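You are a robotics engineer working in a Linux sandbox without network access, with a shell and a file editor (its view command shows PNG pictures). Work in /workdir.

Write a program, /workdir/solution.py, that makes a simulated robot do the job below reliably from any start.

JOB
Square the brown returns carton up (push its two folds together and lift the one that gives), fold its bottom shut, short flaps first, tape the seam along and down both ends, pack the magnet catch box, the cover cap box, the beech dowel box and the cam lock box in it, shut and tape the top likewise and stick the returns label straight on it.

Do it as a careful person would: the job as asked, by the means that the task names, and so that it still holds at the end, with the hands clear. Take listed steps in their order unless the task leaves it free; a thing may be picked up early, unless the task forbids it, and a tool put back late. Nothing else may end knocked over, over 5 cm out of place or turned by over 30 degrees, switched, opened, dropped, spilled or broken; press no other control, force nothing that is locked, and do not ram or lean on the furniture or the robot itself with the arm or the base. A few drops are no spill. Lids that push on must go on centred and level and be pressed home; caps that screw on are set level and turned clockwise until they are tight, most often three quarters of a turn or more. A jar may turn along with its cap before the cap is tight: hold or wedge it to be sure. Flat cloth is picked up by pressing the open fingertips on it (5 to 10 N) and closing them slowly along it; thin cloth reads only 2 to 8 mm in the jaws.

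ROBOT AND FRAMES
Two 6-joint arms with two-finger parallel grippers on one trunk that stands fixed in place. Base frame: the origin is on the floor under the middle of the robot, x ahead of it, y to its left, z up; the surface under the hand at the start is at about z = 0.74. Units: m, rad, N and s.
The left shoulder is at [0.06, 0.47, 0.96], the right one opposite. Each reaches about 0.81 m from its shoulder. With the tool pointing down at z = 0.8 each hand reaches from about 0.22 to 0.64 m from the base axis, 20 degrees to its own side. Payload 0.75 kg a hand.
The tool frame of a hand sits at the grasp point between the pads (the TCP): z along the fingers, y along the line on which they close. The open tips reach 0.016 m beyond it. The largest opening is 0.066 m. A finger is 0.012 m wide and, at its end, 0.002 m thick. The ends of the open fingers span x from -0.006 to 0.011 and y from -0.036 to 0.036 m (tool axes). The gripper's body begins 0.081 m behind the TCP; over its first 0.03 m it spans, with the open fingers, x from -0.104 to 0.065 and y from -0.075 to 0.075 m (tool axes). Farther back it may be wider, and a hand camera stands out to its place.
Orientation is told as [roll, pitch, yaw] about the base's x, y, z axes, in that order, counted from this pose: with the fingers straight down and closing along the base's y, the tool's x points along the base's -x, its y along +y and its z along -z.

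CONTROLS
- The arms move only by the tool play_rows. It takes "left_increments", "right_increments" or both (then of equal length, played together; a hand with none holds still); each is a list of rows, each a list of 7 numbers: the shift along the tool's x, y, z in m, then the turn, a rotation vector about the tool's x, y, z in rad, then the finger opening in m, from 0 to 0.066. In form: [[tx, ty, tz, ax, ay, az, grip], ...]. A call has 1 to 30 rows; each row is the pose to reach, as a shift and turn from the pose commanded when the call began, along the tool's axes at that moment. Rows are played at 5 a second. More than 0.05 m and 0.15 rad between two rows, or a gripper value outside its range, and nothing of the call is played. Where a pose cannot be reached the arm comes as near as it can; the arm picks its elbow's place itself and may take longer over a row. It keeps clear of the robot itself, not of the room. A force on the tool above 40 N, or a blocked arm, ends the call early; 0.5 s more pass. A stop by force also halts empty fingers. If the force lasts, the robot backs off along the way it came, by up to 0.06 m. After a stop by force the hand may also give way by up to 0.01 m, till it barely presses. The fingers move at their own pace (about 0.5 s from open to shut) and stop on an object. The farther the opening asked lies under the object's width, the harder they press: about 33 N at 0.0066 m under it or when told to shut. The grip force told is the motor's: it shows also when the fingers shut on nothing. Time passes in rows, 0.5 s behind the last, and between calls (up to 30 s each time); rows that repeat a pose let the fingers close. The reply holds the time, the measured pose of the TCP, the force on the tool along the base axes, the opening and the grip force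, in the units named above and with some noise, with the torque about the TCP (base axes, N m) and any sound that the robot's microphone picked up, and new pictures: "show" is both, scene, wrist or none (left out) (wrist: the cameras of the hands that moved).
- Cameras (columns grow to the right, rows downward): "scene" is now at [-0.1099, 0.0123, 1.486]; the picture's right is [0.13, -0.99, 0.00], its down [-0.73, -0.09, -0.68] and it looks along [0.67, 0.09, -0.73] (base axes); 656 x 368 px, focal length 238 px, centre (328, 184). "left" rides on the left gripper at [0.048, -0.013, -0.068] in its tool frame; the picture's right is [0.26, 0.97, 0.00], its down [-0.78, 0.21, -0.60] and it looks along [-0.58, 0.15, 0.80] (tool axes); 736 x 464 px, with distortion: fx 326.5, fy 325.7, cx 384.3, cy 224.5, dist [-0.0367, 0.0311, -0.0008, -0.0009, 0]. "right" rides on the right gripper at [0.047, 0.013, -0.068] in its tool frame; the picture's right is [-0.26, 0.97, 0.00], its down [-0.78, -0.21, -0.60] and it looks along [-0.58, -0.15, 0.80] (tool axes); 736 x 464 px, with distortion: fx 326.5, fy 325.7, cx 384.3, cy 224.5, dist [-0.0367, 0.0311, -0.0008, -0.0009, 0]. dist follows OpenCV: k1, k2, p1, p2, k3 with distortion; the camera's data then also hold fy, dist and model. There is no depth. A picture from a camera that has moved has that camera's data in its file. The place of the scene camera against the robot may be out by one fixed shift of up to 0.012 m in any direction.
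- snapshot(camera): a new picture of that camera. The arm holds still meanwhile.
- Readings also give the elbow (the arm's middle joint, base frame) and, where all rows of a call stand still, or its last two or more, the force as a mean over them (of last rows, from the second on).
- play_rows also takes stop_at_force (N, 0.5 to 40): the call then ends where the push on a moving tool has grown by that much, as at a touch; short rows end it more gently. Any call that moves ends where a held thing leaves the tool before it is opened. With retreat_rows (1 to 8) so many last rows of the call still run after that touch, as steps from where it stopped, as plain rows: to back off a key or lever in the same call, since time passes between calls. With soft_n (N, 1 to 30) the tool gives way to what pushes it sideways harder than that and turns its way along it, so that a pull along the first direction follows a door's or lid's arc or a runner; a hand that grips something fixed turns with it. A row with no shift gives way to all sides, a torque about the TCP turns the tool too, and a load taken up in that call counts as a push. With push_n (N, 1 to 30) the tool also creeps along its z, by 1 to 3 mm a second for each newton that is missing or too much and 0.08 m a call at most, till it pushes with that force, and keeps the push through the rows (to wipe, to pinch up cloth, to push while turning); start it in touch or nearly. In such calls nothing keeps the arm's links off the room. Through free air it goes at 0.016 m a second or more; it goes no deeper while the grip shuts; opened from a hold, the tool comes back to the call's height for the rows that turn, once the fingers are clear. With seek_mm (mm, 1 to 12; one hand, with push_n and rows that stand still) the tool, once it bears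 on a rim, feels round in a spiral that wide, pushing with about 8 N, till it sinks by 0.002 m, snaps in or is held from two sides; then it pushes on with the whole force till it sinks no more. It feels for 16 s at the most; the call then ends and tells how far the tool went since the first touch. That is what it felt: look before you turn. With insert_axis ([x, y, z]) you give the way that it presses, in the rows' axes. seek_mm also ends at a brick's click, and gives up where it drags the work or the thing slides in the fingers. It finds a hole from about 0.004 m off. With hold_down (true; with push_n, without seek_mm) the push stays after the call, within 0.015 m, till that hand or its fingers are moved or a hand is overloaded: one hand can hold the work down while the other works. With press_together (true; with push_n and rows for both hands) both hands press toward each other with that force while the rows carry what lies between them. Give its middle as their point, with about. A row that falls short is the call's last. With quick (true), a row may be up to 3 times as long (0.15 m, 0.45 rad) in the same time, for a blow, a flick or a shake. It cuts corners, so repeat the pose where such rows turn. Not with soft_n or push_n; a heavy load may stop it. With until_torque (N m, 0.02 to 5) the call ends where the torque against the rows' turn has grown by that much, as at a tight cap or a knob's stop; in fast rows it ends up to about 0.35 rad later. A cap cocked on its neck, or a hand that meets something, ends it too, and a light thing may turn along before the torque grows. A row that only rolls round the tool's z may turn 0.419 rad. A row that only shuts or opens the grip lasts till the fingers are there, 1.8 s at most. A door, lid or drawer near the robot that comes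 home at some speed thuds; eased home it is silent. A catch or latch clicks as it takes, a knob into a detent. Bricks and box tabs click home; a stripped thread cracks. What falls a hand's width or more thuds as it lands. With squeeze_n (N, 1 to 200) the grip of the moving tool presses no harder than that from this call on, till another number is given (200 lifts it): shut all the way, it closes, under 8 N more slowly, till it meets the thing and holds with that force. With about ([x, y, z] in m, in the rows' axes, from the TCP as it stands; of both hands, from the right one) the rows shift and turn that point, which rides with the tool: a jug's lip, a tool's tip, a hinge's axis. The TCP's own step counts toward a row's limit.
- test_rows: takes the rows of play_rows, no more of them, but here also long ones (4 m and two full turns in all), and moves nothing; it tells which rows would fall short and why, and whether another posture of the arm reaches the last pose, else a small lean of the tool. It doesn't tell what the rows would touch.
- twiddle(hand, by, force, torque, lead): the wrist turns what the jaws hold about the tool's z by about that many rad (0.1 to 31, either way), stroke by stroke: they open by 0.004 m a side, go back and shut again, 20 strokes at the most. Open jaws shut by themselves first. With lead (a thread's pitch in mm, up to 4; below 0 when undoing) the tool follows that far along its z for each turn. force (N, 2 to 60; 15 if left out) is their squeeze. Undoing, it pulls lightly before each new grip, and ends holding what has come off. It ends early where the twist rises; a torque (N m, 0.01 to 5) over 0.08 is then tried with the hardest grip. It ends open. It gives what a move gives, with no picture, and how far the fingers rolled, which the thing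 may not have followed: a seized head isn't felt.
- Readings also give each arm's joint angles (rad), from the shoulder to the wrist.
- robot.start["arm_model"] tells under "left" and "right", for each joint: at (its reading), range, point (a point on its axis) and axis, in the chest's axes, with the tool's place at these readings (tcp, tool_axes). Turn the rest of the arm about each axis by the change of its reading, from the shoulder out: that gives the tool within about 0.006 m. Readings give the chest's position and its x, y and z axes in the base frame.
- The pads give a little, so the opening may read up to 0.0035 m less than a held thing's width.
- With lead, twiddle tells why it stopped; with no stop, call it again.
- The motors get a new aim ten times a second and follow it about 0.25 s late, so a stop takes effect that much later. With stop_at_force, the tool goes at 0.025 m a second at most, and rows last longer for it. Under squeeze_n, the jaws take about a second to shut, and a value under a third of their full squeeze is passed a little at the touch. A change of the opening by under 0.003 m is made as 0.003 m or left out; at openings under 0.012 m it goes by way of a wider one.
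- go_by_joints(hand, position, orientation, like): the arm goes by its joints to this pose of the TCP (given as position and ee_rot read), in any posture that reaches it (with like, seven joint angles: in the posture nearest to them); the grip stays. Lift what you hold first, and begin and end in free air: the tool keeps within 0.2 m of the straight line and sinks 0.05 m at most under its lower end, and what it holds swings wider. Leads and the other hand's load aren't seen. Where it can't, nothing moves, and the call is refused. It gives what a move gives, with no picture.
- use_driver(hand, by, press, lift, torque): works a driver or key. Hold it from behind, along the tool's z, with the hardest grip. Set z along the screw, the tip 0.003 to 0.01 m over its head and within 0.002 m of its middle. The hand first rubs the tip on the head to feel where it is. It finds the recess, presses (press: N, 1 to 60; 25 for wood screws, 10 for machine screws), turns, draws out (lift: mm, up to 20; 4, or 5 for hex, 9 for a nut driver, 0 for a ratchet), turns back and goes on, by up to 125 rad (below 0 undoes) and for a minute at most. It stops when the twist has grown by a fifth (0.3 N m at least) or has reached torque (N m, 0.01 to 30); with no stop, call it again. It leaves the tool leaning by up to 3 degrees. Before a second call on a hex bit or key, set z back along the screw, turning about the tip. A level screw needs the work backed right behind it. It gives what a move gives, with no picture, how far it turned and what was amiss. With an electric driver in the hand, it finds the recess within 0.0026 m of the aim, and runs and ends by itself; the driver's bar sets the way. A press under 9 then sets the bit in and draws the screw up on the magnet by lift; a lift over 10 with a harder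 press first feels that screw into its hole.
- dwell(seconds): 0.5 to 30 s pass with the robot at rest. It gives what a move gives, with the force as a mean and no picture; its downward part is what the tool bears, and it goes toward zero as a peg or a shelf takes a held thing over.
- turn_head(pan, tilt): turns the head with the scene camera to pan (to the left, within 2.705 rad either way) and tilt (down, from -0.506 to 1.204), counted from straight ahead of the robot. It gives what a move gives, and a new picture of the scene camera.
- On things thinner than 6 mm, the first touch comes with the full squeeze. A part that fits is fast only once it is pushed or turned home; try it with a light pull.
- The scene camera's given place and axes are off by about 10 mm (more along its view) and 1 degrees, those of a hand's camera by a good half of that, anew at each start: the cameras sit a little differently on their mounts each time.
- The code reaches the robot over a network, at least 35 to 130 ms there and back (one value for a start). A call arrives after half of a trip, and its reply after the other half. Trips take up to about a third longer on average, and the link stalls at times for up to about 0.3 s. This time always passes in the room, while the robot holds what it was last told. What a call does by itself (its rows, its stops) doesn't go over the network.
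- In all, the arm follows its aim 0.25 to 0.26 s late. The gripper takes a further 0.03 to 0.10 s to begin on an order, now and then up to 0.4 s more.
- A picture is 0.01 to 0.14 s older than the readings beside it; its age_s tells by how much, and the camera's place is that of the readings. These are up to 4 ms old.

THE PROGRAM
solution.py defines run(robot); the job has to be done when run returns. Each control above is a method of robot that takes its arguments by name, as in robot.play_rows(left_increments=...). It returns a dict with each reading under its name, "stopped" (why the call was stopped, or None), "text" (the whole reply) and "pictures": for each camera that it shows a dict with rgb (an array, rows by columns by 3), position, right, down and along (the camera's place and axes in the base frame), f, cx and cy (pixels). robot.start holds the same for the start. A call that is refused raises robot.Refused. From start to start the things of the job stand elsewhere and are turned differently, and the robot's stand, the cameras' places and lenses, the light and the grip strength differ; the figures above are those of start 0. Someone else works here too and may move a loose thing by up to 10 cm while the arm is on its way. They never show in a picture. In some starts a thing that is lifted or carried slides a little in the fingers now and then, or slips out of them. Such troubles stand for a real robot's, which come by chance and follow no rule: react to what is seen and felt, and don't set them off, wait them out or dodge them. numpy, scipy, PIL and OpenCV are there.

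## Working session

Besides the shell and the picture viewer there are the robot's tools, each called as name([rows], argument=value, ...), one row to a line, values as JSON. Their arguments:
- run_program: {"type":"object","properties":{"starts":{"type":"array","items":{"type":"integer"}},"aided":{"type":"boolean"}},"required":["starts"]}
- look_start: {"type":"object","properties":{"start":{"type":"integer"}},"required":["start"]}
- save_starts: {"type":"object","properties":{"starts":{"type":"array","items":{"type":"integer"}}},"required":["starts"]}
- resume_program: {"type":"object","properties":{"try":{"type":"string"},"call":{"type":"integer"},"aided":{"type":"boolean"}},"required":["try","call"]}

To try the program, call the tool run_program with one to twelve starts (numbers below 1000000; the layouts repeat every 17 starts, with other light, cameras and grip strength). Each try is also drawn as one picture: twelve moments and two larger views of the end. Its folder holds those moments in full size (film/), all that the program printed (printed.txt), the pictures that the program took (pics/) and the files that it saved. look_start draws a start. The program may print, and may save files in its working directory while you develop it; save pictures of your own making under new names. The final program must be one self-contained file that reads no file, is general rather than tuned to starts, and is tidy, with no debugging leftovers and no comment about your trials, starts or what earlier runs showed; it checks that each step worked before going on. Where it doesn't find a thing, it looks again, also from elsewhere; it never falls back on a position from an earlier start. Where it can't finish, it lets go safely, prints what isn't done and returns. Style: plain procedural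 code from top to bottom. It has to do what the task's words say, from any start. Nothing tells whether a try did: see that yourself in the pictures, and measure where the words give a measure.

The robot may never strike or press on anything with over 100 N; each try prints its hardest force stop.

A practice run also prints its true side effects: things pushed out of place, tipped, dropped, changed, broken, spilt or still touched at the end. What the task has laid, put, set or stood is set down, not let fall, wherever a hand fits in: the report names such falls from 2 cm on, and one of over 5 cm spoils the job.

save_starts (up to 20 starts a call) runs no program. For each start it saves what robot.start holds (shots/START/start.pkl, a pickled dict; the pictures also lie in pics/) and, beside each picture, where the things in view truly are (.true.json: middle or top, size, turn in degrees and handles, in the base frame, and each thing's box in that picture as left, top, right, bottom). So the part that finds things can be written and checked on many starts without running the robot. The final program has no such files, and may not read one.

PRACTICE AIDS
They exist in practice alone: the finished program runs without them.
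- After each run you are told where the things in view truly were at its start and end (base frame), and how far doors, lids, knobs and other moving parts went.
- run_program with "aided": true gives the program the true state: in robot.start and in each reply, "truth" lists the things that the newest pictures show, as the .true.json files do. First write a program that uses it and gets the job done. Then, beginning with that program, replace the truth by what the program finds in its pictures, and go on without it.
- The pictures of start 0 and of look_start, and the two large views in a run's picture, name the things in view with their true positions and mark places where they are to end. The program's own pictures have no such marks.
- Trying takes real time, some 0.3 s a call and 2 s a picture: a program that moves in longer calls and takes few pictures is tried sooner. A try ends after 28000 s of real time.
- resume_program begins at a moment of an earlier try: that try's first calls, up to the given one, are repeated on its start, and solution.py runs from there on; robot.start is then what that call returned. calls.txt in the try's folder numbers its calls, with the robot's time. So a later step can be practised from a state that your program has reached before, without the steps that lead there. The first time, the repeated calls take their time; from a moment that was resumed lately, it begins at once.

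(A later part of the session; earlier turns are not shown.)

```bash
cd /workdir; cat src/e_fold.py src/f_flaps.py src/g_tape.py src/h_pack.py src/dev_tools.py dev/build.py dev/lib.py
```

```text
# ---------------------------------------------------------------- the carton

# A stand is a frame on the table under the carton's middle, with x along its length, toward the left hand.
LENGTH, WIDTH, CARD, FLAP = 0.21, 0.15, 0.004, 0.076
LONG_WALL, SHORT_WALL = 0.101, 0.094
END, TOP = LENGTH / 2 + CARD, CARD / 2
UPRIGHT, LYING, UPSIDE_DOWN = 0, 90, 180
SEAM_HEADING = 135


def middle_height(roll):
    """The height of the carton's middle as it rests on the table, rolled about its length from upright."""
    up, across = math.cos(math.radians(roll)), abs(math.sin(math.radians(roll)))
    return across * (WIDTH / 2 + CARD) + abs(up) * (LONG_WALL / 2 + (CARD / 2 if up > 0 else FLAP))


def carton_at(stand, roll, lift=0.0):
    return stand @ shift(z=middle_height(roll) + lift) @ spin(X, roll)


def front_corner(point, heading, lean):
    """The leaning fingers' pose with the leading corners of their tips at a point."""
    return fingers(point, heading, lean) @ shift(x=0.006)


def break_open(flat, squeeze):
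    """Pushes the flat carton's two folds together and lifts the right one, which gives."""
    def left(gap, height):
        return flat @ front_corner((0, LENGTH / 2 + gap, 0.005 + height), -90, 25)

    def right(gap, height):
        return flat @ front_corner((-0.015, -LENGTH / 2 - WIDTH - gap, 0.006 + height), 90, 30)

    inward = flat[:3, 1]
    LEFT.grip, RIGHT.grip = OPEN, 0.015
    swing(LEFT, left(0.015, 0.08))
    swing(RIGHT, right(0.015, 0.08))
    glide((LEFT, [left(0.008, 0.03), left(0.006, 0)]), (RIGHT, [right(0.010, 0.03), right(0.006, 0)]), speed=0.06)
    glide((LEFT, [left(0, 0)], -3 * Z), (RIGHT, [right(0, 0)], -3 * Z), speed=0.02)
    glide((LEFT, [left(0, 0)] * 4, -4 * Z - 10 * inward), (RIGHT, [right(0, 0)] * 4, -3 * Z + 10 * inward))
    glide((LEFT, [left(0, 0)] * 3), (RIGHT, [right(0, 0.011)] * 3, 10 * inward), speed=0.03)
    glide((LEFT, [left(0, 0)] * 3, -5 * Z - squeeze * inward), (RIGHT, [right(0, 0.011)] * 3, squeeze * inward))
    glide((LEFT, [left(0, 0)]), (RIGHT, [right(-0.005, 0.045)]), speed=0.02)


def fold_grips(flat, angle, tilt, left_lean, right_lean):
    """Both hands' poses at the folds, with the carton opened to an angle and tilted up on its lower right edge."""
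    edge = vec(0, -LENGTH / 2, CARD + 0.003)
    left = edge + LENGTH * spin(X, tilt)[:3, 1] + 0.002 * Z
    right = edge - WIDTH * spin(X, tilt - angle)[:3, 1] - 0.015 * X
    return flat @ front_corner(left, -90, left_lean), flat @ front_corner(right, 90, right_lean)


# The opening angle, the tilt, the two hands' leans, the part of the way to the work place, and the squeeze.
SQUARING = [(18, 0, 25, 30, 0, 19), (35, 0.5, 25, 30, 0.05, 11), (60, 1, 30, 30, 0.55, 6), (85, 1, 42, 30, 1, 4),
            (105, 15, 50, 35, 1, 3), (137, 42, 60, 40, 1, 3.5), (105, 12, 50, 35, 1, 1.5), (90, 0, 44, 30, 1, 0)]


def square_up():
    """Opens the carton and presses it well past square, so that it springs back square."""
    flat = JOB.flat
    break_open(flat, 19)
    goal = on_table(*JOB.place, 10)
    for before, after in zip(SQUARING, SQUARING[1:]):
        grips = [fold_grips(blend(flat, goal, key[4]), *key[:4]) for key in np.linspace(before, after, 5)[1:]]
        along = after[5] * unit(put(grips[-1][0], TIP * Z) - put(grips[-1][1], TIP * Z))
        glide((LEFT, [grip[0] for grip in grips], -along), (RIGHT, [grip[1] for grip in grips], along), speed=0.06)
        if after[0] > 130:
            peek("over")  #D
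            take(JOB.robot.dwell(seconds=5))
        if after[0] > 89: peek("phi%d" % after[0])  #D
    away = [shift(*(0.02 * arm.side * goal[:3, 1] + 0.01 * Z)) @ arm.goal for arm in ARMS]
    glide(*((arm, [T]) for arm, T in zip(ARMS, away)), speed=0.05)
    glide((LEFT, [shift(y=0.03, z=0.15) @ away[0]]), (RIGHT, [raised(away[1], 0.06)]), speed=0.2)
    JOB.stand, JOB.roll = goal @ spin(Z, 90), LYING


def clasp(arm, spot, bearing, twirl):
    """The open fingertips flat on the short wall at the arm's end, the hand tilted a little toward a bearing."""
    return (pose(arm.side * END * X + spot) @ spin(X, bearing) @ spin(Z, 90 + 90 * arm.side) @ shift(-0.0007)
            @ fingers((0, 0, 0), 0, 83, twirl))


def cage(arm, diagonal, roll, lean, twirl):
    """The open fingers astride an upright corner at the arm's end."""
    upright = spin(X, -roll) @ spin(Z, 90 - 90 * arm.side)
    corner = upright @ shift(END, diagonal * (WIDTH / 2 + CARD), 0.025) @ spin(Z, 45 * diagonal)
    return corner @ fingers((0.006 * math.cos(math.radians(lean)) - OPEN / 2, 0, 0), 180, lean, twirl)


def both(plans, part, squeeze=0.0, along=X, speed=0.08):
    """Takes both hands through a part of their plans, pressing toward each other."""
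    glide(*((arm, plan[part], -squeeze * arm.side * along) for arm, plan in zip(ARMS, plans)), speed=speed)


def plan_carrying(way, grips, outward, leeway_out):
    """Plans for both hands to come in along the outward line, take the carton through a list of poses, and leave."""
    found = []
    for arm in ARMS:
        out, options = pose(arm.side * leeway_out * outward), []
        for grip in grips(arm):
            options.append([way[0] @ out @ grip, *(carton @ grip for carton in way), way[-1] @ out @ grip,
                            raised(way[-1] @ out @ grip, 0.04)])
        found.append(best_plan(arm, options, obstacles("carton")))
    return min(each[0] for each in found), [each[1] for each in found], [each[2] for each in found]


def plan_turn(start, first_roll, goal, last_roll):
    """A quarter turn about the carton's length, held between the hands by its short walls."""
    way = [carton_at(blend(start, goal, part), first_roll + (last_roll - first_roll) * part, 0.015)
           for part in np.linspace(0, 1, 9)]
    way = [carton_at(start, first_roll), *way, carton_at(goal, last_roll, 0.003)]
    up = sum(spin(X, -roll)[:3, 2] for roll in (first_roll, last_roll))
    spot = up * (0, 0.033, 0.036 if up[2] > 0 else 0.005)
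    return plan_carrying(way, lambda arm: [clasp(arm, spot, offset - (first_roll + last_roll) / 2, twirl)
                                           for offset in (45, -45, 30, -30) for twirl in (0, 180)], X, 0.022)


def plan_slide(start, goal, roll):
    """A slide on the table, with the hands astride opposite corners."""
    way = [carton_at(blend(start, goal, part), roll) for part in np.linspace(0, 1, 7)]
    return max((plan_carrying(way, lambda arm: [cage(arm, diagonal, roll, lean, 0) for lean in (55, 62, 48)],
                              spin(X, -roll)[:3, :3] @ unit((1, diagonal, 0)), 0.07) for diagonal in (-1, 1)),
               key=lambda each: each[0])


def take_places(planned, grip, what):
    """Brings both hands down to the beginnings of their plans."""
    score, plans, starts = planned
    log("   places", what, round(score, 2))  #D
    if score <= 0:
        raise Trouble(f"the arms find no way to {what}")
    for arm, plan, posture in zip(ARMS, plans, starts):
        arm.grip = grip
        go_above(arm, plan[0], posture, 1.0)
    both(plans, slice(0, 1), speed=0.12)
    return plans


def carry(planned, squeeze, what):
    plans = take_places(planned, OPEN, what)
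    first, last = (unit(plans[0][k][:3, 3] - plans[0][k + step][:3, 3]) for k, step in ((0, 1), (-2, -1)))
    both(plans, slice(1, 2), speed=0.04)
    both([[plan[1]] * 3 for plan in plans], slice(None), squeeze, first)
    peek("clasp")  #D
    both(plans, slice(2, -3), squeeze, last)
    both(plans, slice(-3, -2), squeeze, last, 0.03)
    peek("moved")  #D
    both([[plan[-3]] * 3 for plan in plans], slice(None))
    both(plans, slice(-2, None), speed=0.06)
    for arm in ARMS:
        withdraw(arm, 1.02)


def turn_carton(stand, roll):
    carry(plan_turn(JOB.stand, JOB.roll, stand, roll), 8, "turn the carton")
    JOB.stand, JOB.roll = stand, roll


def slide_carton(stand):
    carry(plan_slide(JOB.stand, stand, JOB.roll), 0, "slide the carton")
    JOB.stand = stand


# ---------------------------------------------------------------- the flaps

def rim(stand=None, roll=None):
    """The frame amid the hinges of the long flaps that are uppermost."""
    stand, roll = (JOB.stand, JOB.roll) if stand is None else (stand, roll)
    return stand @ shift(z=middle_height(roll) + LONG_WALL / 2)


def long_hinge(top, side):
    """The frame of a long flap's hinge, with x outward and z up."""
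    return top @ spin(Z, 90 * side) @ shift(x=(WIDTH + CARD) / 2)


def short_hinge(top, side):
    return top @ spin(Z, 90 - 90 * side) @ shift((LENGTH + CARD) / 2, 0, (SHORT_WALL - LONG_WALL) / 2)


def on_flap(hinge, angle, radius, skew, lean, roll, gap=0.0):
    """The fingertips on the outer face of a flap that is folded in by an angle."""
    return hinge @ fingers(put(spin(Y, -angle), (CARD + gap, 0, radius)), 180 + skew, lean, roll)


def plan_pair(options_for):
    """The best plans for both hands, the right one clear of the left."""
    found, blocks = [], obstacles("carton")
    for arm in ARMS:
        found.append(best_plan(arm, options_for(arm), blocks))
        blocks = blocks + [each for T in (found[0][1] or [])[-3::2] for each in hand_blocks(T)]
    return min(each[0] for each in found), [each[1] for each in found], [each[2] for each in found]


def plan_spreading(top):
    def options_for(arm):
        hinge = long_hinge(top, -arm.side)
        return [[on_flap(hinge, angle, 0.05, skew, lean, 0, -0.012) for angle in (15, 0, -15, -30, -45, -60, -72)]
                for lean, skew in ((30, 90), (30, 110), (40, 90), (30, 70))]
    return plan_pair(options_for)


def spread_long_flaps():
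    """Bends the long flaps outward, so that the hand fits in between them."""
    plans = take_places(plan_spreading(rim()), 0.0, "spread the flaps")
    both(plans, slice(1, None), speed=0.04)
    peek("out")  #D
    both(plans, slice(-2, -5, -1), speed=0.04)
    for arm in ARMS:
        withdraw(arm, 1.0)

# ---------------------------------------------------------------- taping

# The gun's frame lies amid its roller, with x along the handle toward the nose and y toward the blade and the roll.
ROLLER = 0.012
GUN_LOW, GUN_HIGH = vec(-0.295, -0.012, -0.029), vec(0.012, 0.118, 0.029)
GUN_GRIP = fingers((-0.182, 0.037, -0.008), 0, -3, 180)


def gun_at(x, z, swing_forward, y=0.0):
    """The tool's pose with the roller at a place over the seam, and the gun's nose swung forward from straight down."""
    return rim() @ pose((x, y, z), np.column_stack([-Z, -X, Y])) @ spin(Z, -swing_forward) @ JOB.hold


def roller_place():
    return put(inverse(rim()) @ RIGHT.pose, RIGHT.point)


def roll_to(x, z, nose, press, ahead, slack):
    """Rolls on to a place, pressing on the carton, and pulling the harder the more the roller trails."""
    tape = JOB.tape
    for _ in range(5):
        goal = vec(x, 0, z) + tape.offset
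        push = rim()[:3, :3] @ (press + tape.pull * ahead + tape.aside * Y)
        move(RIGHT, gun_at(goal[0], goal[2], nose), push=push, speed=0.04)
        off = roller_place() - goal
        log("  R", fmt(goal - tape.offset, 1000, 0), "off", fmt(off, 1000), "pull %.1f aside %.1f" % (tape.pull, tape.aside), "w%.1f" % (RIGHT.width * 1000), "e5 %.0f" % (1000 * (postures_as_read(RIGHT, RIGHT.sent) - RIGHT.q)[5]), JOB.heard[-4:]); JOB.heard = ""  #D
        tape.pull = np.clip(tape.pull - 300 * (off @ ahead), -2, 8)
        tape.aside = np.clip(tape.aside - 250 * off[1], -5, 5)
        if off @ ahead > -slack:
            return off
    raise Trouble("the tape gun is stuck")


# ---------------------------------------------------------------- packing

# A box's frame lies under its middle, with x along its length.
BOX = vec(0.072, 0.048, 0.036)
BOX_LOW, BOX_HIGH = BOX * (-0.5, -0.5, 0), BOX * (0.5, 0.5, 1)
FLOOR = 0.007

# The boxes lie two by two about the carton's middle, where the short flaps can swing down past them.
SLOTS = [(-1, -1), (1, -1), (-1, 1), (1, 1)]


def box_grip(lean):
    return fingers((0, 0, BOX[2] - 0.012), 0, lean)


def way_into(stand, slot, tilt):
    """A box's poses from above the flaps to against a long wall and down along it, tilted for reach."""
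    along, across = slot
    low_tilt = tilt if along < 0 else 0
    x = 0.027 * along
    stops = [(0, 0.015, 0.195, 25), (0, 0.024, 0.11, 15), (0.3 * x, 0.03, 0.056, low_tilt), (x, 0.036, 0.052, low_tilt),
             (x, 0.042, 0.052, low_tilt), (x, 0.041, 0.03, low_tilt), (x, 0.040, FLOOR + 0.002 + 0.0004 * low_tilt, low_tilt)]
    return [stand @ shift(x, across * y, z) @ spin(Y, tilted) @ spin(Z, 90 * across) for x, y, z, tilted in stops]

# ---------------------------------------------------------------- development only
import pickle, time, base64, zlib, traceback
DEV = SimpleNamespace(calls=0, truth=[], n=0, log=None, tag="", clock=0.0, quiet=False, rows=[], names=[])
def log(*a):
    if DEV.log is None: DEV.log = open("log.txt", "w")
    print(*a, file=DEV.log, flush=True)
class Counted:
    def __init__(s, robot): s._r = robot
    def __getattr__(s, name):
        a = getattr(s._r, name)
        if name in ("start", "Refused"): return a
        def call(**kw):
            r = a(**kw)
            DEV.calls += 1
            if isinstance(r, dict):
                if r.get("truth") and name == "snapshot": DEV.truth = r["truth"]
                DEV.clock = r.get("clock", DEV.clock)
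            return r
        return call
def fmt(v, k=1, d=1): return "[" + " ".join("%.*f" % (d, x * k) for x in v) + "]"
def trace(arms, reply):
    extra = [l for l in reply["text"].split("\n") if l and not l.startswith(("left_", "right_", "clock", "chest", "head", "stops so", "truth", "pictures"))]
    for arm in arms:
        e = twist_of(pose(-arm.goal[:3, 3]) @ arm.pose @ inverse(pose((0, 0, 0), arm.goal[:3, :3])))
        log("    %d %s p%s e%s r%s f%s w%.1f q%s" % (DEV.calls, arm.name[0], fmt(put(arm.pose, TIP * Z), 1, 3), fmt(e[:3], 1000), fmt(np.degrees(e[3:])), fmt(arm.force, 1, 0), arm.width * 1000, fmt(arm.q, 1, 1)))
        c = postures_as_read(arm, arm.sent) if postures(arm, pose(arm.error[6:9]) @ arm.sent) else arm.q
        DEV.rows.append((DEV.calls, arm.name, arm.q, arm.aim, c, arm.force, arm.torque, arm.drag.copy(), arm.push.copy(), arm.load))
    if extra or reply["stopped"]: log("    !!", reply["stopped"], "|".join(extra)[:500], [k for k in reply if not k.startswith(("left_", "right_"))] if "heard" not in extra[0] else "")
def angles(tr):
    K, phi, flaps = true_carton()
    where = "" if K is None else "K%s x%s z%s" % (fmt(K[:3, 3], 1, 3), fmt(K[:3, 0], 1, 2), fmt(K[:3, 2], 1, 2))
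    return "%s phi=%.1f " % (where, phi) + " ".join("%s=%.0f" % kv for kv in sorted(flaps.items()) if abs(kv[1]) > 1.5)
def keep(view, name):
    DEV.n += 1
    file = "v%03d%s_%s" % (DEV.n, name[0], DEV.tag)
    with open(file + ".pkl", "wb") as f:
        v = dict(vars(view)); v["rgb"] = view.rgb.astype(np.uint8)
        pickle.dump({"view": v, "pic": v, "truth": DEV.truth, "arms": [dict(vars(a)) for a in ARMS], "job": {k: x for k, x in vars(JOB).items() if k != "robot"}}, f)
    log(" ", file, "t=%.0f" % DEV.clock, angles(DEV.truth) if name == "scene" else "")
def peek(tag, arm=None):
    old, DEV.tag = DEV.tag, tag
    v = look(arm); DEV.tag = old
    return v
def true(name):
    for t in DEV.truth:
        if t["name"] in (name, ("brown returns carton " + name).strip()): return t
def true_carton():
    """Tube frame (x to the left wall, y to the back wall, z to the top), wall angle, flap angles."""
    w = true("left wall") or true("right wall")
    phi = w["now"] if w else (180 - true("back wall")["now"] if true("back wall") else 90)
    s = vec(-math.cos(math.radians(phi)), math.sin(math.radians(phi)), 0); n = vec(s[1], -s[0], 0)
    mid = {"front": (-0.075 * s, -Y, 0.0505), "back": (0.075 * s, Y, 0.0505), "left": (0.105 * X, n, 0.047), "right": (-0.105 * X, -n, 0.047)}
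    A, B, flaps = [], [], {}
    for k, (c, out, h) in mid.items():
        t = true("" if k == "front" else k + " wall")
        if t and "centre" in t: A.append(c + 0.002 * out); B.append(t["centre"])
        for e, sg in (("top", 1), ("bottom", -1)):
            t = true("%s %s flap" % (k, e))
            if t:
                p = c + 0.002 * out + sg * h * Z; f = math.radians(t["now"]); flaps[k[0] + e[0]] = t["now"]
                A += [p, p + 0.038 * (sg * math.cos(f) * Z - math.sin(f) * out)]; B += [t["pivot"], t["centre"]]
    if len(A) < 4: return None, phi, flaps
    A, B = np.array(A), np.array(B, float)
    u, _, vt = np.linalg.svd((B - B.mean(0)).T @ (A - A.mean(0))); R = u @ np.diag([1, 1, np.linalg.det(u @ vt)]) @ vt
    return pose(B.mean(0) - R @ A.mean(0), R), phi, flaps
def true_flat():
    K, phi, _ = true_carton()
    c = put(K, 0.075 * vec(math.cos(math.radians(phi)), -math.sin(math.radians(phi)), 0))
    return on_table(c[0], c[1], yaw_of(K) - 90)
def checkpoint(name):
    DEV.tag = name
    log("==", name, "call", DEV.calls, "t=%.0f" % DEV.clock, "real %.0f" % (time.time() - DEV.t0))
    with open("ck_%s.pkl" % name, "wb") as f:
        pickle.dump({"name": name, "truth": DEV.truth, "calls": DEV.calls, "arms": [dict(vars(a)) for a in ARMS], "job": {k: v for k, v in vars(JOB).items() if k != "robot"}}, f)
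def dev_run(robot, steps):
    DEV.t0 = time.time()
    robot = Counted(robot)
    names = [s.__name__ for s in steps]
    if RESUME:
        ck = pickle.loads(zlib.decompress(base64.b64decode(RESUME)))
        for a, d in zip(ARMS, ck["arms"]): vars(a).update(d)
        vars(JOB).update(ck["job"]); JOB.robot = robot; DEV.calls = ck["calls"]; DEV.truth = ck.get("truth", [])
        steps = steps[names.index(FIRST or ck["name"]):]
    else:
        begin(robot)
    try:
        for s in steps:
            checkpoint(s.__name__)
            s()
            if s.__name__ == LAST: break
        checkpoint("end")
    except Exception:
        tb = traceback.format_exc().strip().split("\n"); log("FAILED", tb[-1], [l.split(", ", 1)[1] for l in tb if l.startswith("  File")][-6:]); print("FAILED", tb[-1])
    with open("rows.pkl", "wb") as f: pickle.dump(DEV.rows, f)
def spy(arm, eye, target, low=0.79):
    best = None
    for h in range(0, 360, 15):
        T = aiming(arm, np.array(eye, float), target, h) @ np.eye(4)
        for roll in range(0, 360, 15):
            T = aiming(arm, np.array(eye, float), target, h); room, q = best_posture(arm, [T])
            z = min(put(T, p)[2] for p in ((0, 0.04, 0.016), (0, -0.04, 0.016), (0, 0.075, -0.09), (0, -0.075, -0.09), (-0.104, 0, -0.12), (0, 0, -0.2)))
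            if z > low and room > 0.05 and (best is None or min(room, 0.3) + z > best[0]): best = (min(room, 0.3) + z, T, q)
            break
    if best is None: raise Trouble("no spy pose")
    swing(arm, best[1], best[2])
def true_stand():
    K, phi, _ = true_carton()
    x = K[:3, 0] if JOB.stand[:3, 0] @ K[:3, 0] > 0 else -K[:3, 0]
    return on_table(K[0, 3], K[1, 3], math.degrees(math.atan2(x[1], x[0])))
def true_things():
    JOB.blocks = getattr(JOB, "blocks", {})
    for t in DEV.truth:
        key = {"label feeder": "feeder", "returns board": "board", "red tape gun": "gun"}.get(t["name"], t["name"] if t["name"].endswith(" box") else None)
        if key: s = t["size"]; JOB.blocks[key] = block(on_table(*t["centre"][:2], t["yaw"]), (-s[0] / 2, -s[1] / 2, 0), (s[0] / 2, s[1] / 2, t["foot_top_z"][1] - TABLE))
"""build.py exp.py [-r ck.pkl] [-f first] [-l last]: dev build;  build.py --final: the clean program"""
import argparse,glob,pickle,base64,zlib,re
a=argparse.ArgumentParser();a.add_argument('exp',nargs='?');a.add_argument('-r');a.add_argument('-f');a.add_argument('-l');a.add_argument('--final',action='store_true');a.add_argument('-o',default='/workdir/solution.py')
a=a.parse_args()
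parts=[f for f in sorted(glob.glob('/workdir/src/?_*.py'))]
s=''.join(open(f).read() for f in parts)
if a.final:
    s=''.join(l for l in s.splitlines(True) if not l.rstrip().endswith('#D'))
    s=re.sub(r'\n{4,}','\n\n\n',s).rstrip()+'\n'
else:
    ck=''
    if a.r:
        b=open(a.r,'rb').read();ck=base64.b64encode(zlib.compress(b)).decode();print('resume',a.r.split('/')[-2],'call',pickle.loads(b)['calls'])
    s+=open('/workdir/src/dev_tools.py').read()+'RESUME, FIRST, LAST = %r, %r, %r\n'%(ck,a.f,a.l)
    s+=open(a.exp).read() if a.exp else 'def run(robot): dev_run(robot, [s for s, _ in STEPS])\n'
compile(s,'solution.py','exec');open(a.o,'w').write(s)
"""exec this to get the program's functions offline"""
import glob,pickle,sys
exec(''.join(open(f).read() for f in sorted(glob.glob('/workdir/src/?_*.py')))+open('/workdir/src/dev_tools.py').read())
DEV.log=sys.stdout
def load(f,state=True):
    d=pickle.load(open(f,'rb'))
    if state:
        for a,x in zip(ARMS,d['arms']): vars(a).update(x)
        vars(JOB).update(d['job']);DEV.truth=d.get('truth',[])
    if 'view' in d:
        v=SimpleNamespace(**d['view']);v.rgb=v.rgb.astype('float32');return v
```

```bash
cd /workdir; for f in y4 y5 z3 z4 z5 z6 z7 w1 w2; do echo "#### $f"; cat dev/$f.py; done
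```

```text
#### y4
def pair(long, angles, radius, stances, grip):
    plans = []
    for arm in ARMS:
        H = hinge(arm, long)
        options = [[on_flap(H, 0, radius, *s, 0.02)] + [on_flap(H, a, radius, *s) for a in angles] for s in stances]
        others = hand_blocks(plans[0][-1]) + hand_blocks(plans[0][-3]) if plans else []
        plan, posture = choose(arm, options, obstacles() + others, "fold"); plans.append(plan); log(stances[[o is plan for o in options].index(True)])
        set_grip(arm, grip); go_above(arm, plan[0], posture, rim()[2, 3] + 0.1)
    both(plans, slice(0, 1)); both(plans, slice(1, 2), speed=0.03)
    return plans
def long_flaps():
    peek("s"); JOB.stand = true_stand(); JOB.gun = gun_true()
    A = list(range(0, 121, 15))
    plans = pair(True, A, 0.04, [(skew, lean, roll) for lean in (40, 50) for skew in (0, 30, -30, 45, -45) for roll in (180, 90, -90)], 0.0)
    for k in range(2, 10):
        both(plans, slice(k, k + 1), speed=0.04); peek("a%d" % A[k - 1])
        if k == 4 and max(true_carton()[2].get(f, 0) for f in ("fb", "bb")) < 15: raise Trouble("jam")
    take(JOB.robot.dwell(seconds=5)); peek("dw")
    glide(*((arm, plan[8:3:-1]) for arm, plan in zip(ARMS, plans)), speed=0.04); peek("b45")
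    for arm in ARMS: withdraw(arm, 1.03)
    park(LEFT, RIGHT); peek("free")
def hold():
    peek("s"); JOB.stand = true_stand(); R = rim()
    opts = [[R @ fingers((0.085, 0, z), h, lean, roll) for z in (0.07, 0.004)] for h, lean, roll in [(180, l, r) for l in (7, 15, 25) for r in (180, 0)]]
    plan, q = choose(LEFT, opts, obstacles(), "hold")
    set_grip(LEFT, OPEN); swing(LEFT, plan[0], q); move(LEFT, plan[1], speed=0.04); peek("down")
    move(LEFT, *[plan[1]] * 3, push=-6 * Z); peek("held")
def gun_true():
    t = true("red tape gun")
    return pose(t["centre"]) @ spin(Z, t["yaw"]) @ shift(0.0343 + 0.1074, 0.008 - 0.0624)
def take_gun():
    G = JOB.gun
    JOB.hold = fingers((-0.075 - 0.1074, 0.0369, -0.008), 0, 10)
    T = G @ JOB.hold
    set_grip(RIGHT, 0.05); swing(RIGHT, T @ shift(z=-0.06)); move(RIGHT, T, speed=0.06)
    set_grip(RIGHT, 0.0)
    JOB.hold = inverse(G) @ RIGHT.pose; JOB.hold[1, 3] = 0.0369
    RIGHT.load = (0.24, put(inverse(JOB.hold), (-0.1, 0.05, 0)))
    move(RIGHT, shift(z=0.25) @ T, speed=0.1); peek("up", RIGHT); peek("up")
def run(robot): dev_run(robot, [calibrate, long_flaps, hold, take_gun])
#### y5
exec_y4 = None
def pair(long, angles, radius, stances, grip):
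    plans = []
    for arm in ARMS:
        H = hinge(arm, long)
        options = [[on_flap(H, 0, radius, *s, 0.02)] + [on_flap(H, a, radius, *s) for a in angles] for s in stances]
        plan, posture = choose(arm, options, obstacles(), "fold"); plans.append(plan); log(stances[[o is plan for o in options].index(True)])
        set_grip(arm, grip); go_above(arm, plan[0], posture, rim()[2, 3] + 0.1)
    both(plans, slice(0, 1)); both(plans, slice(1, 2), speed=0.03)
    return plans
def short_flaps():
    peek("s"); JOB.stand = true_stand()
    pair(False, range(0, 136, 15), 0.045, [(0, 20, 90), (0, 20, -90)], 0.0)
    rolls = [90 if (inverse(hinge(a, False)) @ a.goal)[:3, 0] @ on_flap(np.eye(4), 0, 0, 0, 20, 90)[:3, 0] > 0 else -90 for a in ARMS]
    def go(*A): glide(*((a, [on_flap(hinge(a, False), x, 0.045, 0, np.interp(x, (90, 135, 180), (20, 10, -5)), r) for x in A]) for a, r in zip(ARMS, rolls)), speed=0.04)
    go(*range(15, 136, 15)); peek("135"); go(120, 100, 80, 60); peek("free")
    go(80, 100, 120, 135); take(JOB.robot.dwell(seconds=25)); peek("135"); go(120, 100, 80, 65); peek("free25")
    go(80, 100, 120, 135, 150); peek("150"); go(165); peek("165"); take(JOB.robot.dwell(seconds=5)); go(150, 135, 120, 100, 80); peek("free")
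    for arm in ARMS: withdraw(arm, 1.03)
    park(LEFT, RIGHT); peek("free"); take(JOB.robot.dwell(seconds=25)); peek("later")
def run(robot): dev_run(robot, [calibrate, short_flaps])
#### z3
def gun_true():
    t = true("red tape gun")
    return pose(t["centre"]) @ spin(Z, t["yaw"]) @ shift(0.0343 + 0.1074, 0.008 - 0.0624)
def hold():
    RIGHT.point = LEFT.point = np.zeros(3); JOB.heard = ""
    peek("s"); JOB.stand = true_stand(); R = rim()
    opts = [[R @ fingers((0.085, 0, z), 180, 6, 180) for z in (0.07, 0.004)]]
    plan, q = choose(LEFT, opts, obstacles(), "hold")
    set_grip(LEFT, OPEN); swing(LEFT, plan[0], q); move(LEFT, plan[1], speed=0.04)
    move(LEFT, *[plan[1]] * 3, push=-10 * Z); peek("held"); JOB.stand = true_stand()
def take_gun():
    for twist in (0, 4, -4, 8, -8, 12, -12):
        G = JOB.gun @ shift(-0.182, 0.037) @ spin(Z, twist) @ shift(0.182, -0.037); T = G @ GUN_GRIP
        room, q = best_posture(RIGHT, [raised(T, 0.06), T])
        if room > 0.04: break
    log(twist, room, q)
    set_grip(RIGHT, 0.05); swing(RIGHT, raised(T, 0.06), q); move(RIGHT, T, speed=0.06); settle(RIGHT)
    set_grip(RIGHT, 0.0); take(JOB.robot.dwell(seconds=1)); log(RIGHT.width); set_grip(RIGHT, 0.032); set_grip(RIGHT, 0.0); take(JOB.robot.dwell(seconds=0.5)); log(RIGHT.width)
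    JOB.hold = inverse(G) @ RIGHT.pose; JOB.hold[1, 3] = 0.037; RIGHT.point = inverse(JOB.hold)[:3, 3]
    RIGHT.load = (0.24, put(inverse(JOB.hold), (-0.1, 0.05, 0)))
    RIGHT.held = put(inverse(JOB.hold), corners(GUN_LOW, GUN_HIGH, 3)); JOB.blocks.pop("gun", 0)
    peek("low", RIGHT); move(RIGHT, shift(z=0.03) @ T, speed=0.04); move(RIGHT, shift(z=0.25) @ T, speed=0.1); peek("up", RIGHT); peek("up"); log(true("red tape gun"))
    JOB.blocks["carton"] = block(JOB.stand, (-0.109, -0.079, 0), (0.109, 0.079, 0.18))
    way = [gun_at(-0.14, z, 10) for z in (0.04, 0, -0.045)] + [gun_at(-0.109, 0.014, 5), gun_at(-0.05, 0.014, 0), gun_at(0, 0.014, 0), gun_at(0.05, 0.014, 0), gun_at(0.1, 0.014, -10), gun_at(0.11, 0.014, -40), gun_at(0.121, -0.05, -55)]
    s, q = merit(RIGHT, way, FURNITURE); log(s, q)
    swing(RIGHT, way[0], q); move(RIGHT, *way[1:3], speed=0.06); settle(RIGHT); peek("near"); peek("near", RIGHT)
def rl(tag):
    G = inverse(rim()) @ RIGHT.pose @ inverse(JOB.hold)
    e5 = (postures_as_read(RIGHT, RIGHT.sent) - RIGHT.q)[5]
    log("  R", tag, fmt(G[:3, 3], 1000), "a=%.1f" % math.degrees(math.atan2(G[0, 0], -G[2, 0])), "w%.1f" % (RIGHT.width * 1000), "e5 %.0f" % (e5 * 1000), JOB.heard[-4:]); h = "rip" in JOB.heard; JOB.heard = ""; return h
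def wall_a():
    t = JOB.stand[:3, 0]
    for f in (1, 2, 3, 4, 5, 6, 7):
        move(RIGHT, gun_at(-0.117, -0.05, 15), push=0 * t, speed=0.03)
        move(RIGHT, RIGHT.goal, push=f * t); rl(f)
        move(RIGHT, gun_at(-0.117, -0.032, 15), speed=0.03)
        if rl("up"): break
        move(RIGHT, RIGHT.goal, push=0 * t)
    peek("stuck")
def top():
    move(LEFT, *[LEFT.goal] * 2, push=0 * Z); move(LEFT, shift(0, 0.06, 0.06) @ LEFT.goal, speed=0.05); peek("s")
    spy(LEFT, put(rim(), (0.13, -0.19, 0.05)), put(rim(), (0.09, 0, 0))); peek("side", LEFT)
    for x in (-0.01, 0.015, 0.04, 0.065, 0.085, 0.098): roll_to(x, TOP, 0, -5, 7, 0.005)
    peek("side", LEFT); peek("s")
def run(robot): dev_run(robot, [calibrate, hold, take_gun, wall_a])
#### z4
def true_hold():
    peek("s"); t = true("red tape gun")
    if not t: return log("no gun")
    G = RIGHT.pose @ inverse(JOB.hold); d = put(inverse(G), t["centre"]) - put(inverse(G), t["handles"][0])
    droop = math.degrees(math.atan2(-d[2], d[0])); log("droop", droop)
    JOB.hold = shift(-0.182) @ spin(Y, -droop) @ shift(0.182) @ JOB.hold; RIGHT.point = inverse(JOB.hold)[:3, 3]
def corner_a():
    JOB.hold = shift(-0.182) @ spin(Y, -4) @ shift(0.182) @ JOB.hold; RIGHT.point = inverse(JOB.hold)[:3, 3]
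    JOB.tape = SimpleNamespace(offset=0.007 * X, pull=2.0, aside=0.0)
    a, top = -END - ROLLER, TOP + ROLLER
    roll_to(a, -0.018, 13, 4.3 * X, Z, 0.008)
    roll_to(a, -0.002, 10, 4 * X, Z, 0.003); peek("edge")
    roll_to(a + 0.002, 0.010, 15, 3.5 * X, Z, 0.003)
    roll_to(a + 0.008, top + 0.006, 20, 2.5 * X, Z, 0.002); peek("over")
    JOB.tape.pull = 2.0; JOB.tape.offset = 0.003 * X
    roll_to(-0.095, top + 0.008, 20, 0 * Z, X, 0.005); peek("over")
    off = roll_to(-0.092, top + 0.003, 20, -7 * Z, X, 0.006)
    JOB.tape.offset[2] = off[2] + 0.003
    for x in (-0.07, -0.045): roll_to(x, top, 15, -7 * Z, X, 0.006)
    peek("top")
def top():
    top = TOP + ROLLER
    move(LEFT, *[LEFT.goal] * 2, push=0 * Z); move(LEFT, shift(0, 0.06, 0.06) @ LEFT.goal, speed=0.05); peek("s")
    spy(LEFT, put(rim(), (0.10, -0.19, 0.07)), put(rim(), (0.04, 0, 0))); peek("side", LEFT)
    for x in (-0.015, 0.01, 0.035, 0.06, 0.08, 0.095): roll_to(x, top, 10, -7 * Z, X, 0.005)
    peek("side", LEFT); peek("s")
def run(robot): dev_run(robot, [calibrate, corner_a, top])
#### z5
def top():
    top = TOP + ROLLER; JOB.tape.offset = vec(0.003, 0, 0.003); JOB.tape.pull = 0.5
    move(LEFT, *[LEFT.goal] * 2, push=0 * Z); move(LEFT, raised(LEFT.goal, 0.03), speed=0.05); move(LEFT, shift(0.04, 0.1, 0.06) @ LEFT.goal); 
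    R = rim()
    opts = [[R @ fingers((0.05, -0.057, z), 110, 27, 180) for z in (0.04, 0.005)]]
    plan, q = choose(LEFT, opts, FURNITURE, "hold")
    swing(LEFT, plan[0], q); move(LEFT, plan[1], speed=0.04); move(LEFT, *[plan[1]] * 3, push=-14 * Z); peek("held")
    for x in (-0.02, 0.01, 0.04, 0.07): roll_to(x, top, -10, -6 * Z, X, 0.008)
    roll_to(0.09, top, -20, -5 * Z, X, 0.008); roll_to(0.095, top, -42, -4 * Z, X, 0.008); peek("held"); peek("held", LEFT)
def wall_b():
    top, b = TOP + ROLLER, END + ROLLER
    roll_to(0.102, top, -55, -4 * Z, X, 0.008)
    roll_to(0.114, top - 0.003, -60, vec(-1.5, 0, -3), X, 0.008); peek("b")
    JOB.tape.pull = 0.5
    roll_to(b, 0.0, -60, vec(-3, 0, 0), -Z, 0.008)
    for z in (-0.015, -0.03, -0.048): roll_to(b, z, -62, vec(-4, 0, 0), -Z, 0.006)
    peek("b"); peek("b", LEFT)
def cut():
    b = END + ROLLER
    for a in (-52, -44, -38, -32, -26, -20):
        roll_to(b, -0.048, a, vec(-3, 0, 0), -Z, 0.02); peek("c%d" % -a)
    move(RIGHT, gun_at(b + 0.02, -0.048, -30), push=0 * Z, speed=0.03); peek("off")
    move(RIGHT, gun_at(b + 0.05, -0.03, -30), speed=0.03); peek("off"); peek("off", LEFT)
def run(robot): dev_run(robot, [calibrate, top, wall_b, cut])
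#### z6
def wall_b():
    top, b = TOP + ROLLER, END + ROLLER
    roll_to(0.103, top, -48, -3 * Z, X, 0.008)
    roll_to(0.115, top + 0.002, -55, 0 * Z, X, 0.004)
    roll_to(0.130, top, -60, 0 * Z, X, 0.004); peek("out", LEFT)
    JOB.tape.pull = 0.3; JOB.tape.offset = vec(0, 0, 0)
    roll_to(0.130, 0.0, -62, 0 * Z, -Z, 0.004)
    roll_to(0.128, -0.012, -62, 0 * Z, -Z, 0.004); peek("down", LEFT)
    roll_to(b, -0.014, -62, -2.5 * X, -Z, 0.006); peek("in", LEFT)
    for z in (-0.03, -0.048): roll_to(b, z, -62, -2.5 * X, -Z, 0.006)
    peek("b"); peek("b", LEFT)
def cut():
    b = END + ROLLER
    for a in (-52, -44, -38, -32, -26, -20):
        roll_to(b, -0.048, a, vec(-2, 0, 0), -Z, 0.02); peek("c%d" % -a)
    move(RIGHT, gun_at(b + 0.02, -0.048, -30), push=0 * Z, speed=0.03); peek("off")
    move(RIGHT, gun_at(b + 0.05, -0.03, -30), speed=0.03); peek("off"); peek("off", LEFT)
def run(robot): dev_run(robot, [calibrate, wall_b, cut])
#### z7
def put_back():
    move(LEFT, *[LEFT.goal] * 2, push=0 * Z); move(LEFT, raised(LEFT.goal, 0.04), speed=0.05); withdraw(LEFT, 1.05); park(LEFT)
    move(RIGHT, gun_at(0.17, 0.05, -30), speed=0.1)
    for twist in (0, 4, -4, 8, -8, 12, -12):
        G = JOB.gun @ shift(-0.182, 0.037) @ spin(Z, twist) @ shift(0.182, -0.037); T = G @ GUN_GRIP
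        room, q = best_posture(RIGHT, [raised(T, 0.06), T])
        if room > 0.04: break
    go_above(RIGHT, T, posture_near(RIGHT, T, q), 0.95); move(RIGHT, raised(T, 0.03)); move(RIGHT, T, speed=0.03)
    RIGHT.load, RIGHT.held, RIGHT.point = (0.0, np.zeros(3)), np.zeros((0, 3)), np.zeros(3)
    move(RIGHT, T); set_grip(RIGHT, 0.05); move(RIGHT, raised(T, 0.08)); park(RIGHT); peek("back"); log(true("red tape gun"))
def inspect():
    R = rim()
    spy(LEFT, put(R, (0.26, 0, 0.06)), put(R, (0.11, 0, -0.03))); peek("B", LEFT); park(LEFT)
    spy(RIGHT, put(R, (-0.24, 0.03, 0.08)), put(R, (-0.11, 0, -0.03))); peek("A", RIGHT); park(RIGHT)
def run(robot): dev_run(robot, [calibrate, put_back, inspect])
#### w1
def back():
    peek("s"); JOB.stand = true_stand(); JOB.blocks.pop("carton", 0); true_things()
    JOB.blocks["carton"] = block(JOB.stand, (-0.109, -0.079, 0), (0.109, 0.079, 0.18))
    swivel_carton(on_table(*JOB.stand[:2, 3], 100)); peek("s")
def lay():
    JOB.stand = true_stand(); turn_carton(on_table(0.385, -0.06, 100), 270); peek("s")
def upright():
    JOB.stand = true_stand(); turn_carton(on_table(0.34, -0.03, 95), 360); park(LEFT, RIGHT); peek("s")
def run(robot): dev_run(robot, [calibrate, back, lay, upright])
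#### w2
def things():
    peek("s"); JOB.stand = true_stand(); true_things()
def upright():
    things(); turn_carton(on_table(0.36, -0.08, 90), 360); JOB.roll = 0; peek("s")
def slide():
    things(); slide_carton(on_table(0.34, -0.03, 95)); park(LEFT, RIGHT); peek("s")
def spread():
    JOB.stand = true_stand(); spread_long_flaps(); park(LEFT, RIGHT); peek("s")
def pack():
    things(); boxes = [t for t in DEV.truth if t["name"].endswith(" box")]
    JOB.blocks["carton"] = block(JOB.stand, (-0.109, -0.125, 0), (0.109, 0.125, 0.18))
    for t, slot in zip(boxes, SLOTS):
        B = on_table(*t["centre"][:2], t["yaw"]) @ shift(z=0.009); hold = box_grip(18)
        plan, q = choose(LEFT, [[raised(B @ spin(Z, e) @ hold, z) for z in (0.06, 0)] for e in (0, 180)], obstacles(), "box")
        LEFT.grip = OPEN; swing(LEFT, plan[0], q); peek("over", LEFT); move(LEFT, plan[1], speed=0.06); settle(LEFT)
        set_grip(LEFT, 0.0, squeeze_n=12); JOB.blocks.pop(t["name"]); f0 = LEFT.force
        LEFT.held = put(inverse(hold), corners(BOX_LOW, BOX_HIGH)); LEFT.load = (0.08, np.zeros(3))
        move(LEFT, raised(plan[1], 0.1)); peek("held", LEFT)
        plan, q = choose(LEFT, [[b @ hold for b in way_into(JOB.stand, slot, tilt)] for tilt in (0, 6, 12)], FURNITURE, "pack")
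        swing(LEFT, plan[0], q); move(LEFT, *plan[1:4], speed=0.08); settle(LEFT); move(LEFT, plan[4], speed=0.02); peek("wall"); peek("wall", LEFT)
        move(LEFT, plan[5], speed=0.04); move(LEFT, plan[6], speed=0.03); peek("down")
        set_grip(LEFT, BOX[1] + 0.004); LEFT.held = np.zeros((0, 3)); LEFT.load = (0.0, np.zeros(3))
        move(LEFT, plan[5], plan[3], speed=0.05); move(LEFT, *plan[2::-1], speed=0.12); peek("in", LEFT); peek("s")
        JOB.stand = true_stand(); b = true(t["name"])
        if b: log(t["name"], fmt(put(inverse(JOB.stand), b["centre"]), 1000), wrap(b["yaw"] - yaw_of(JOB.stand) - 90, 180), b["tilt"])
    park(LEFT); peek("s")
def run(robot): dev_run(robot, [calibrate, upright, slide, spread, pack])
```

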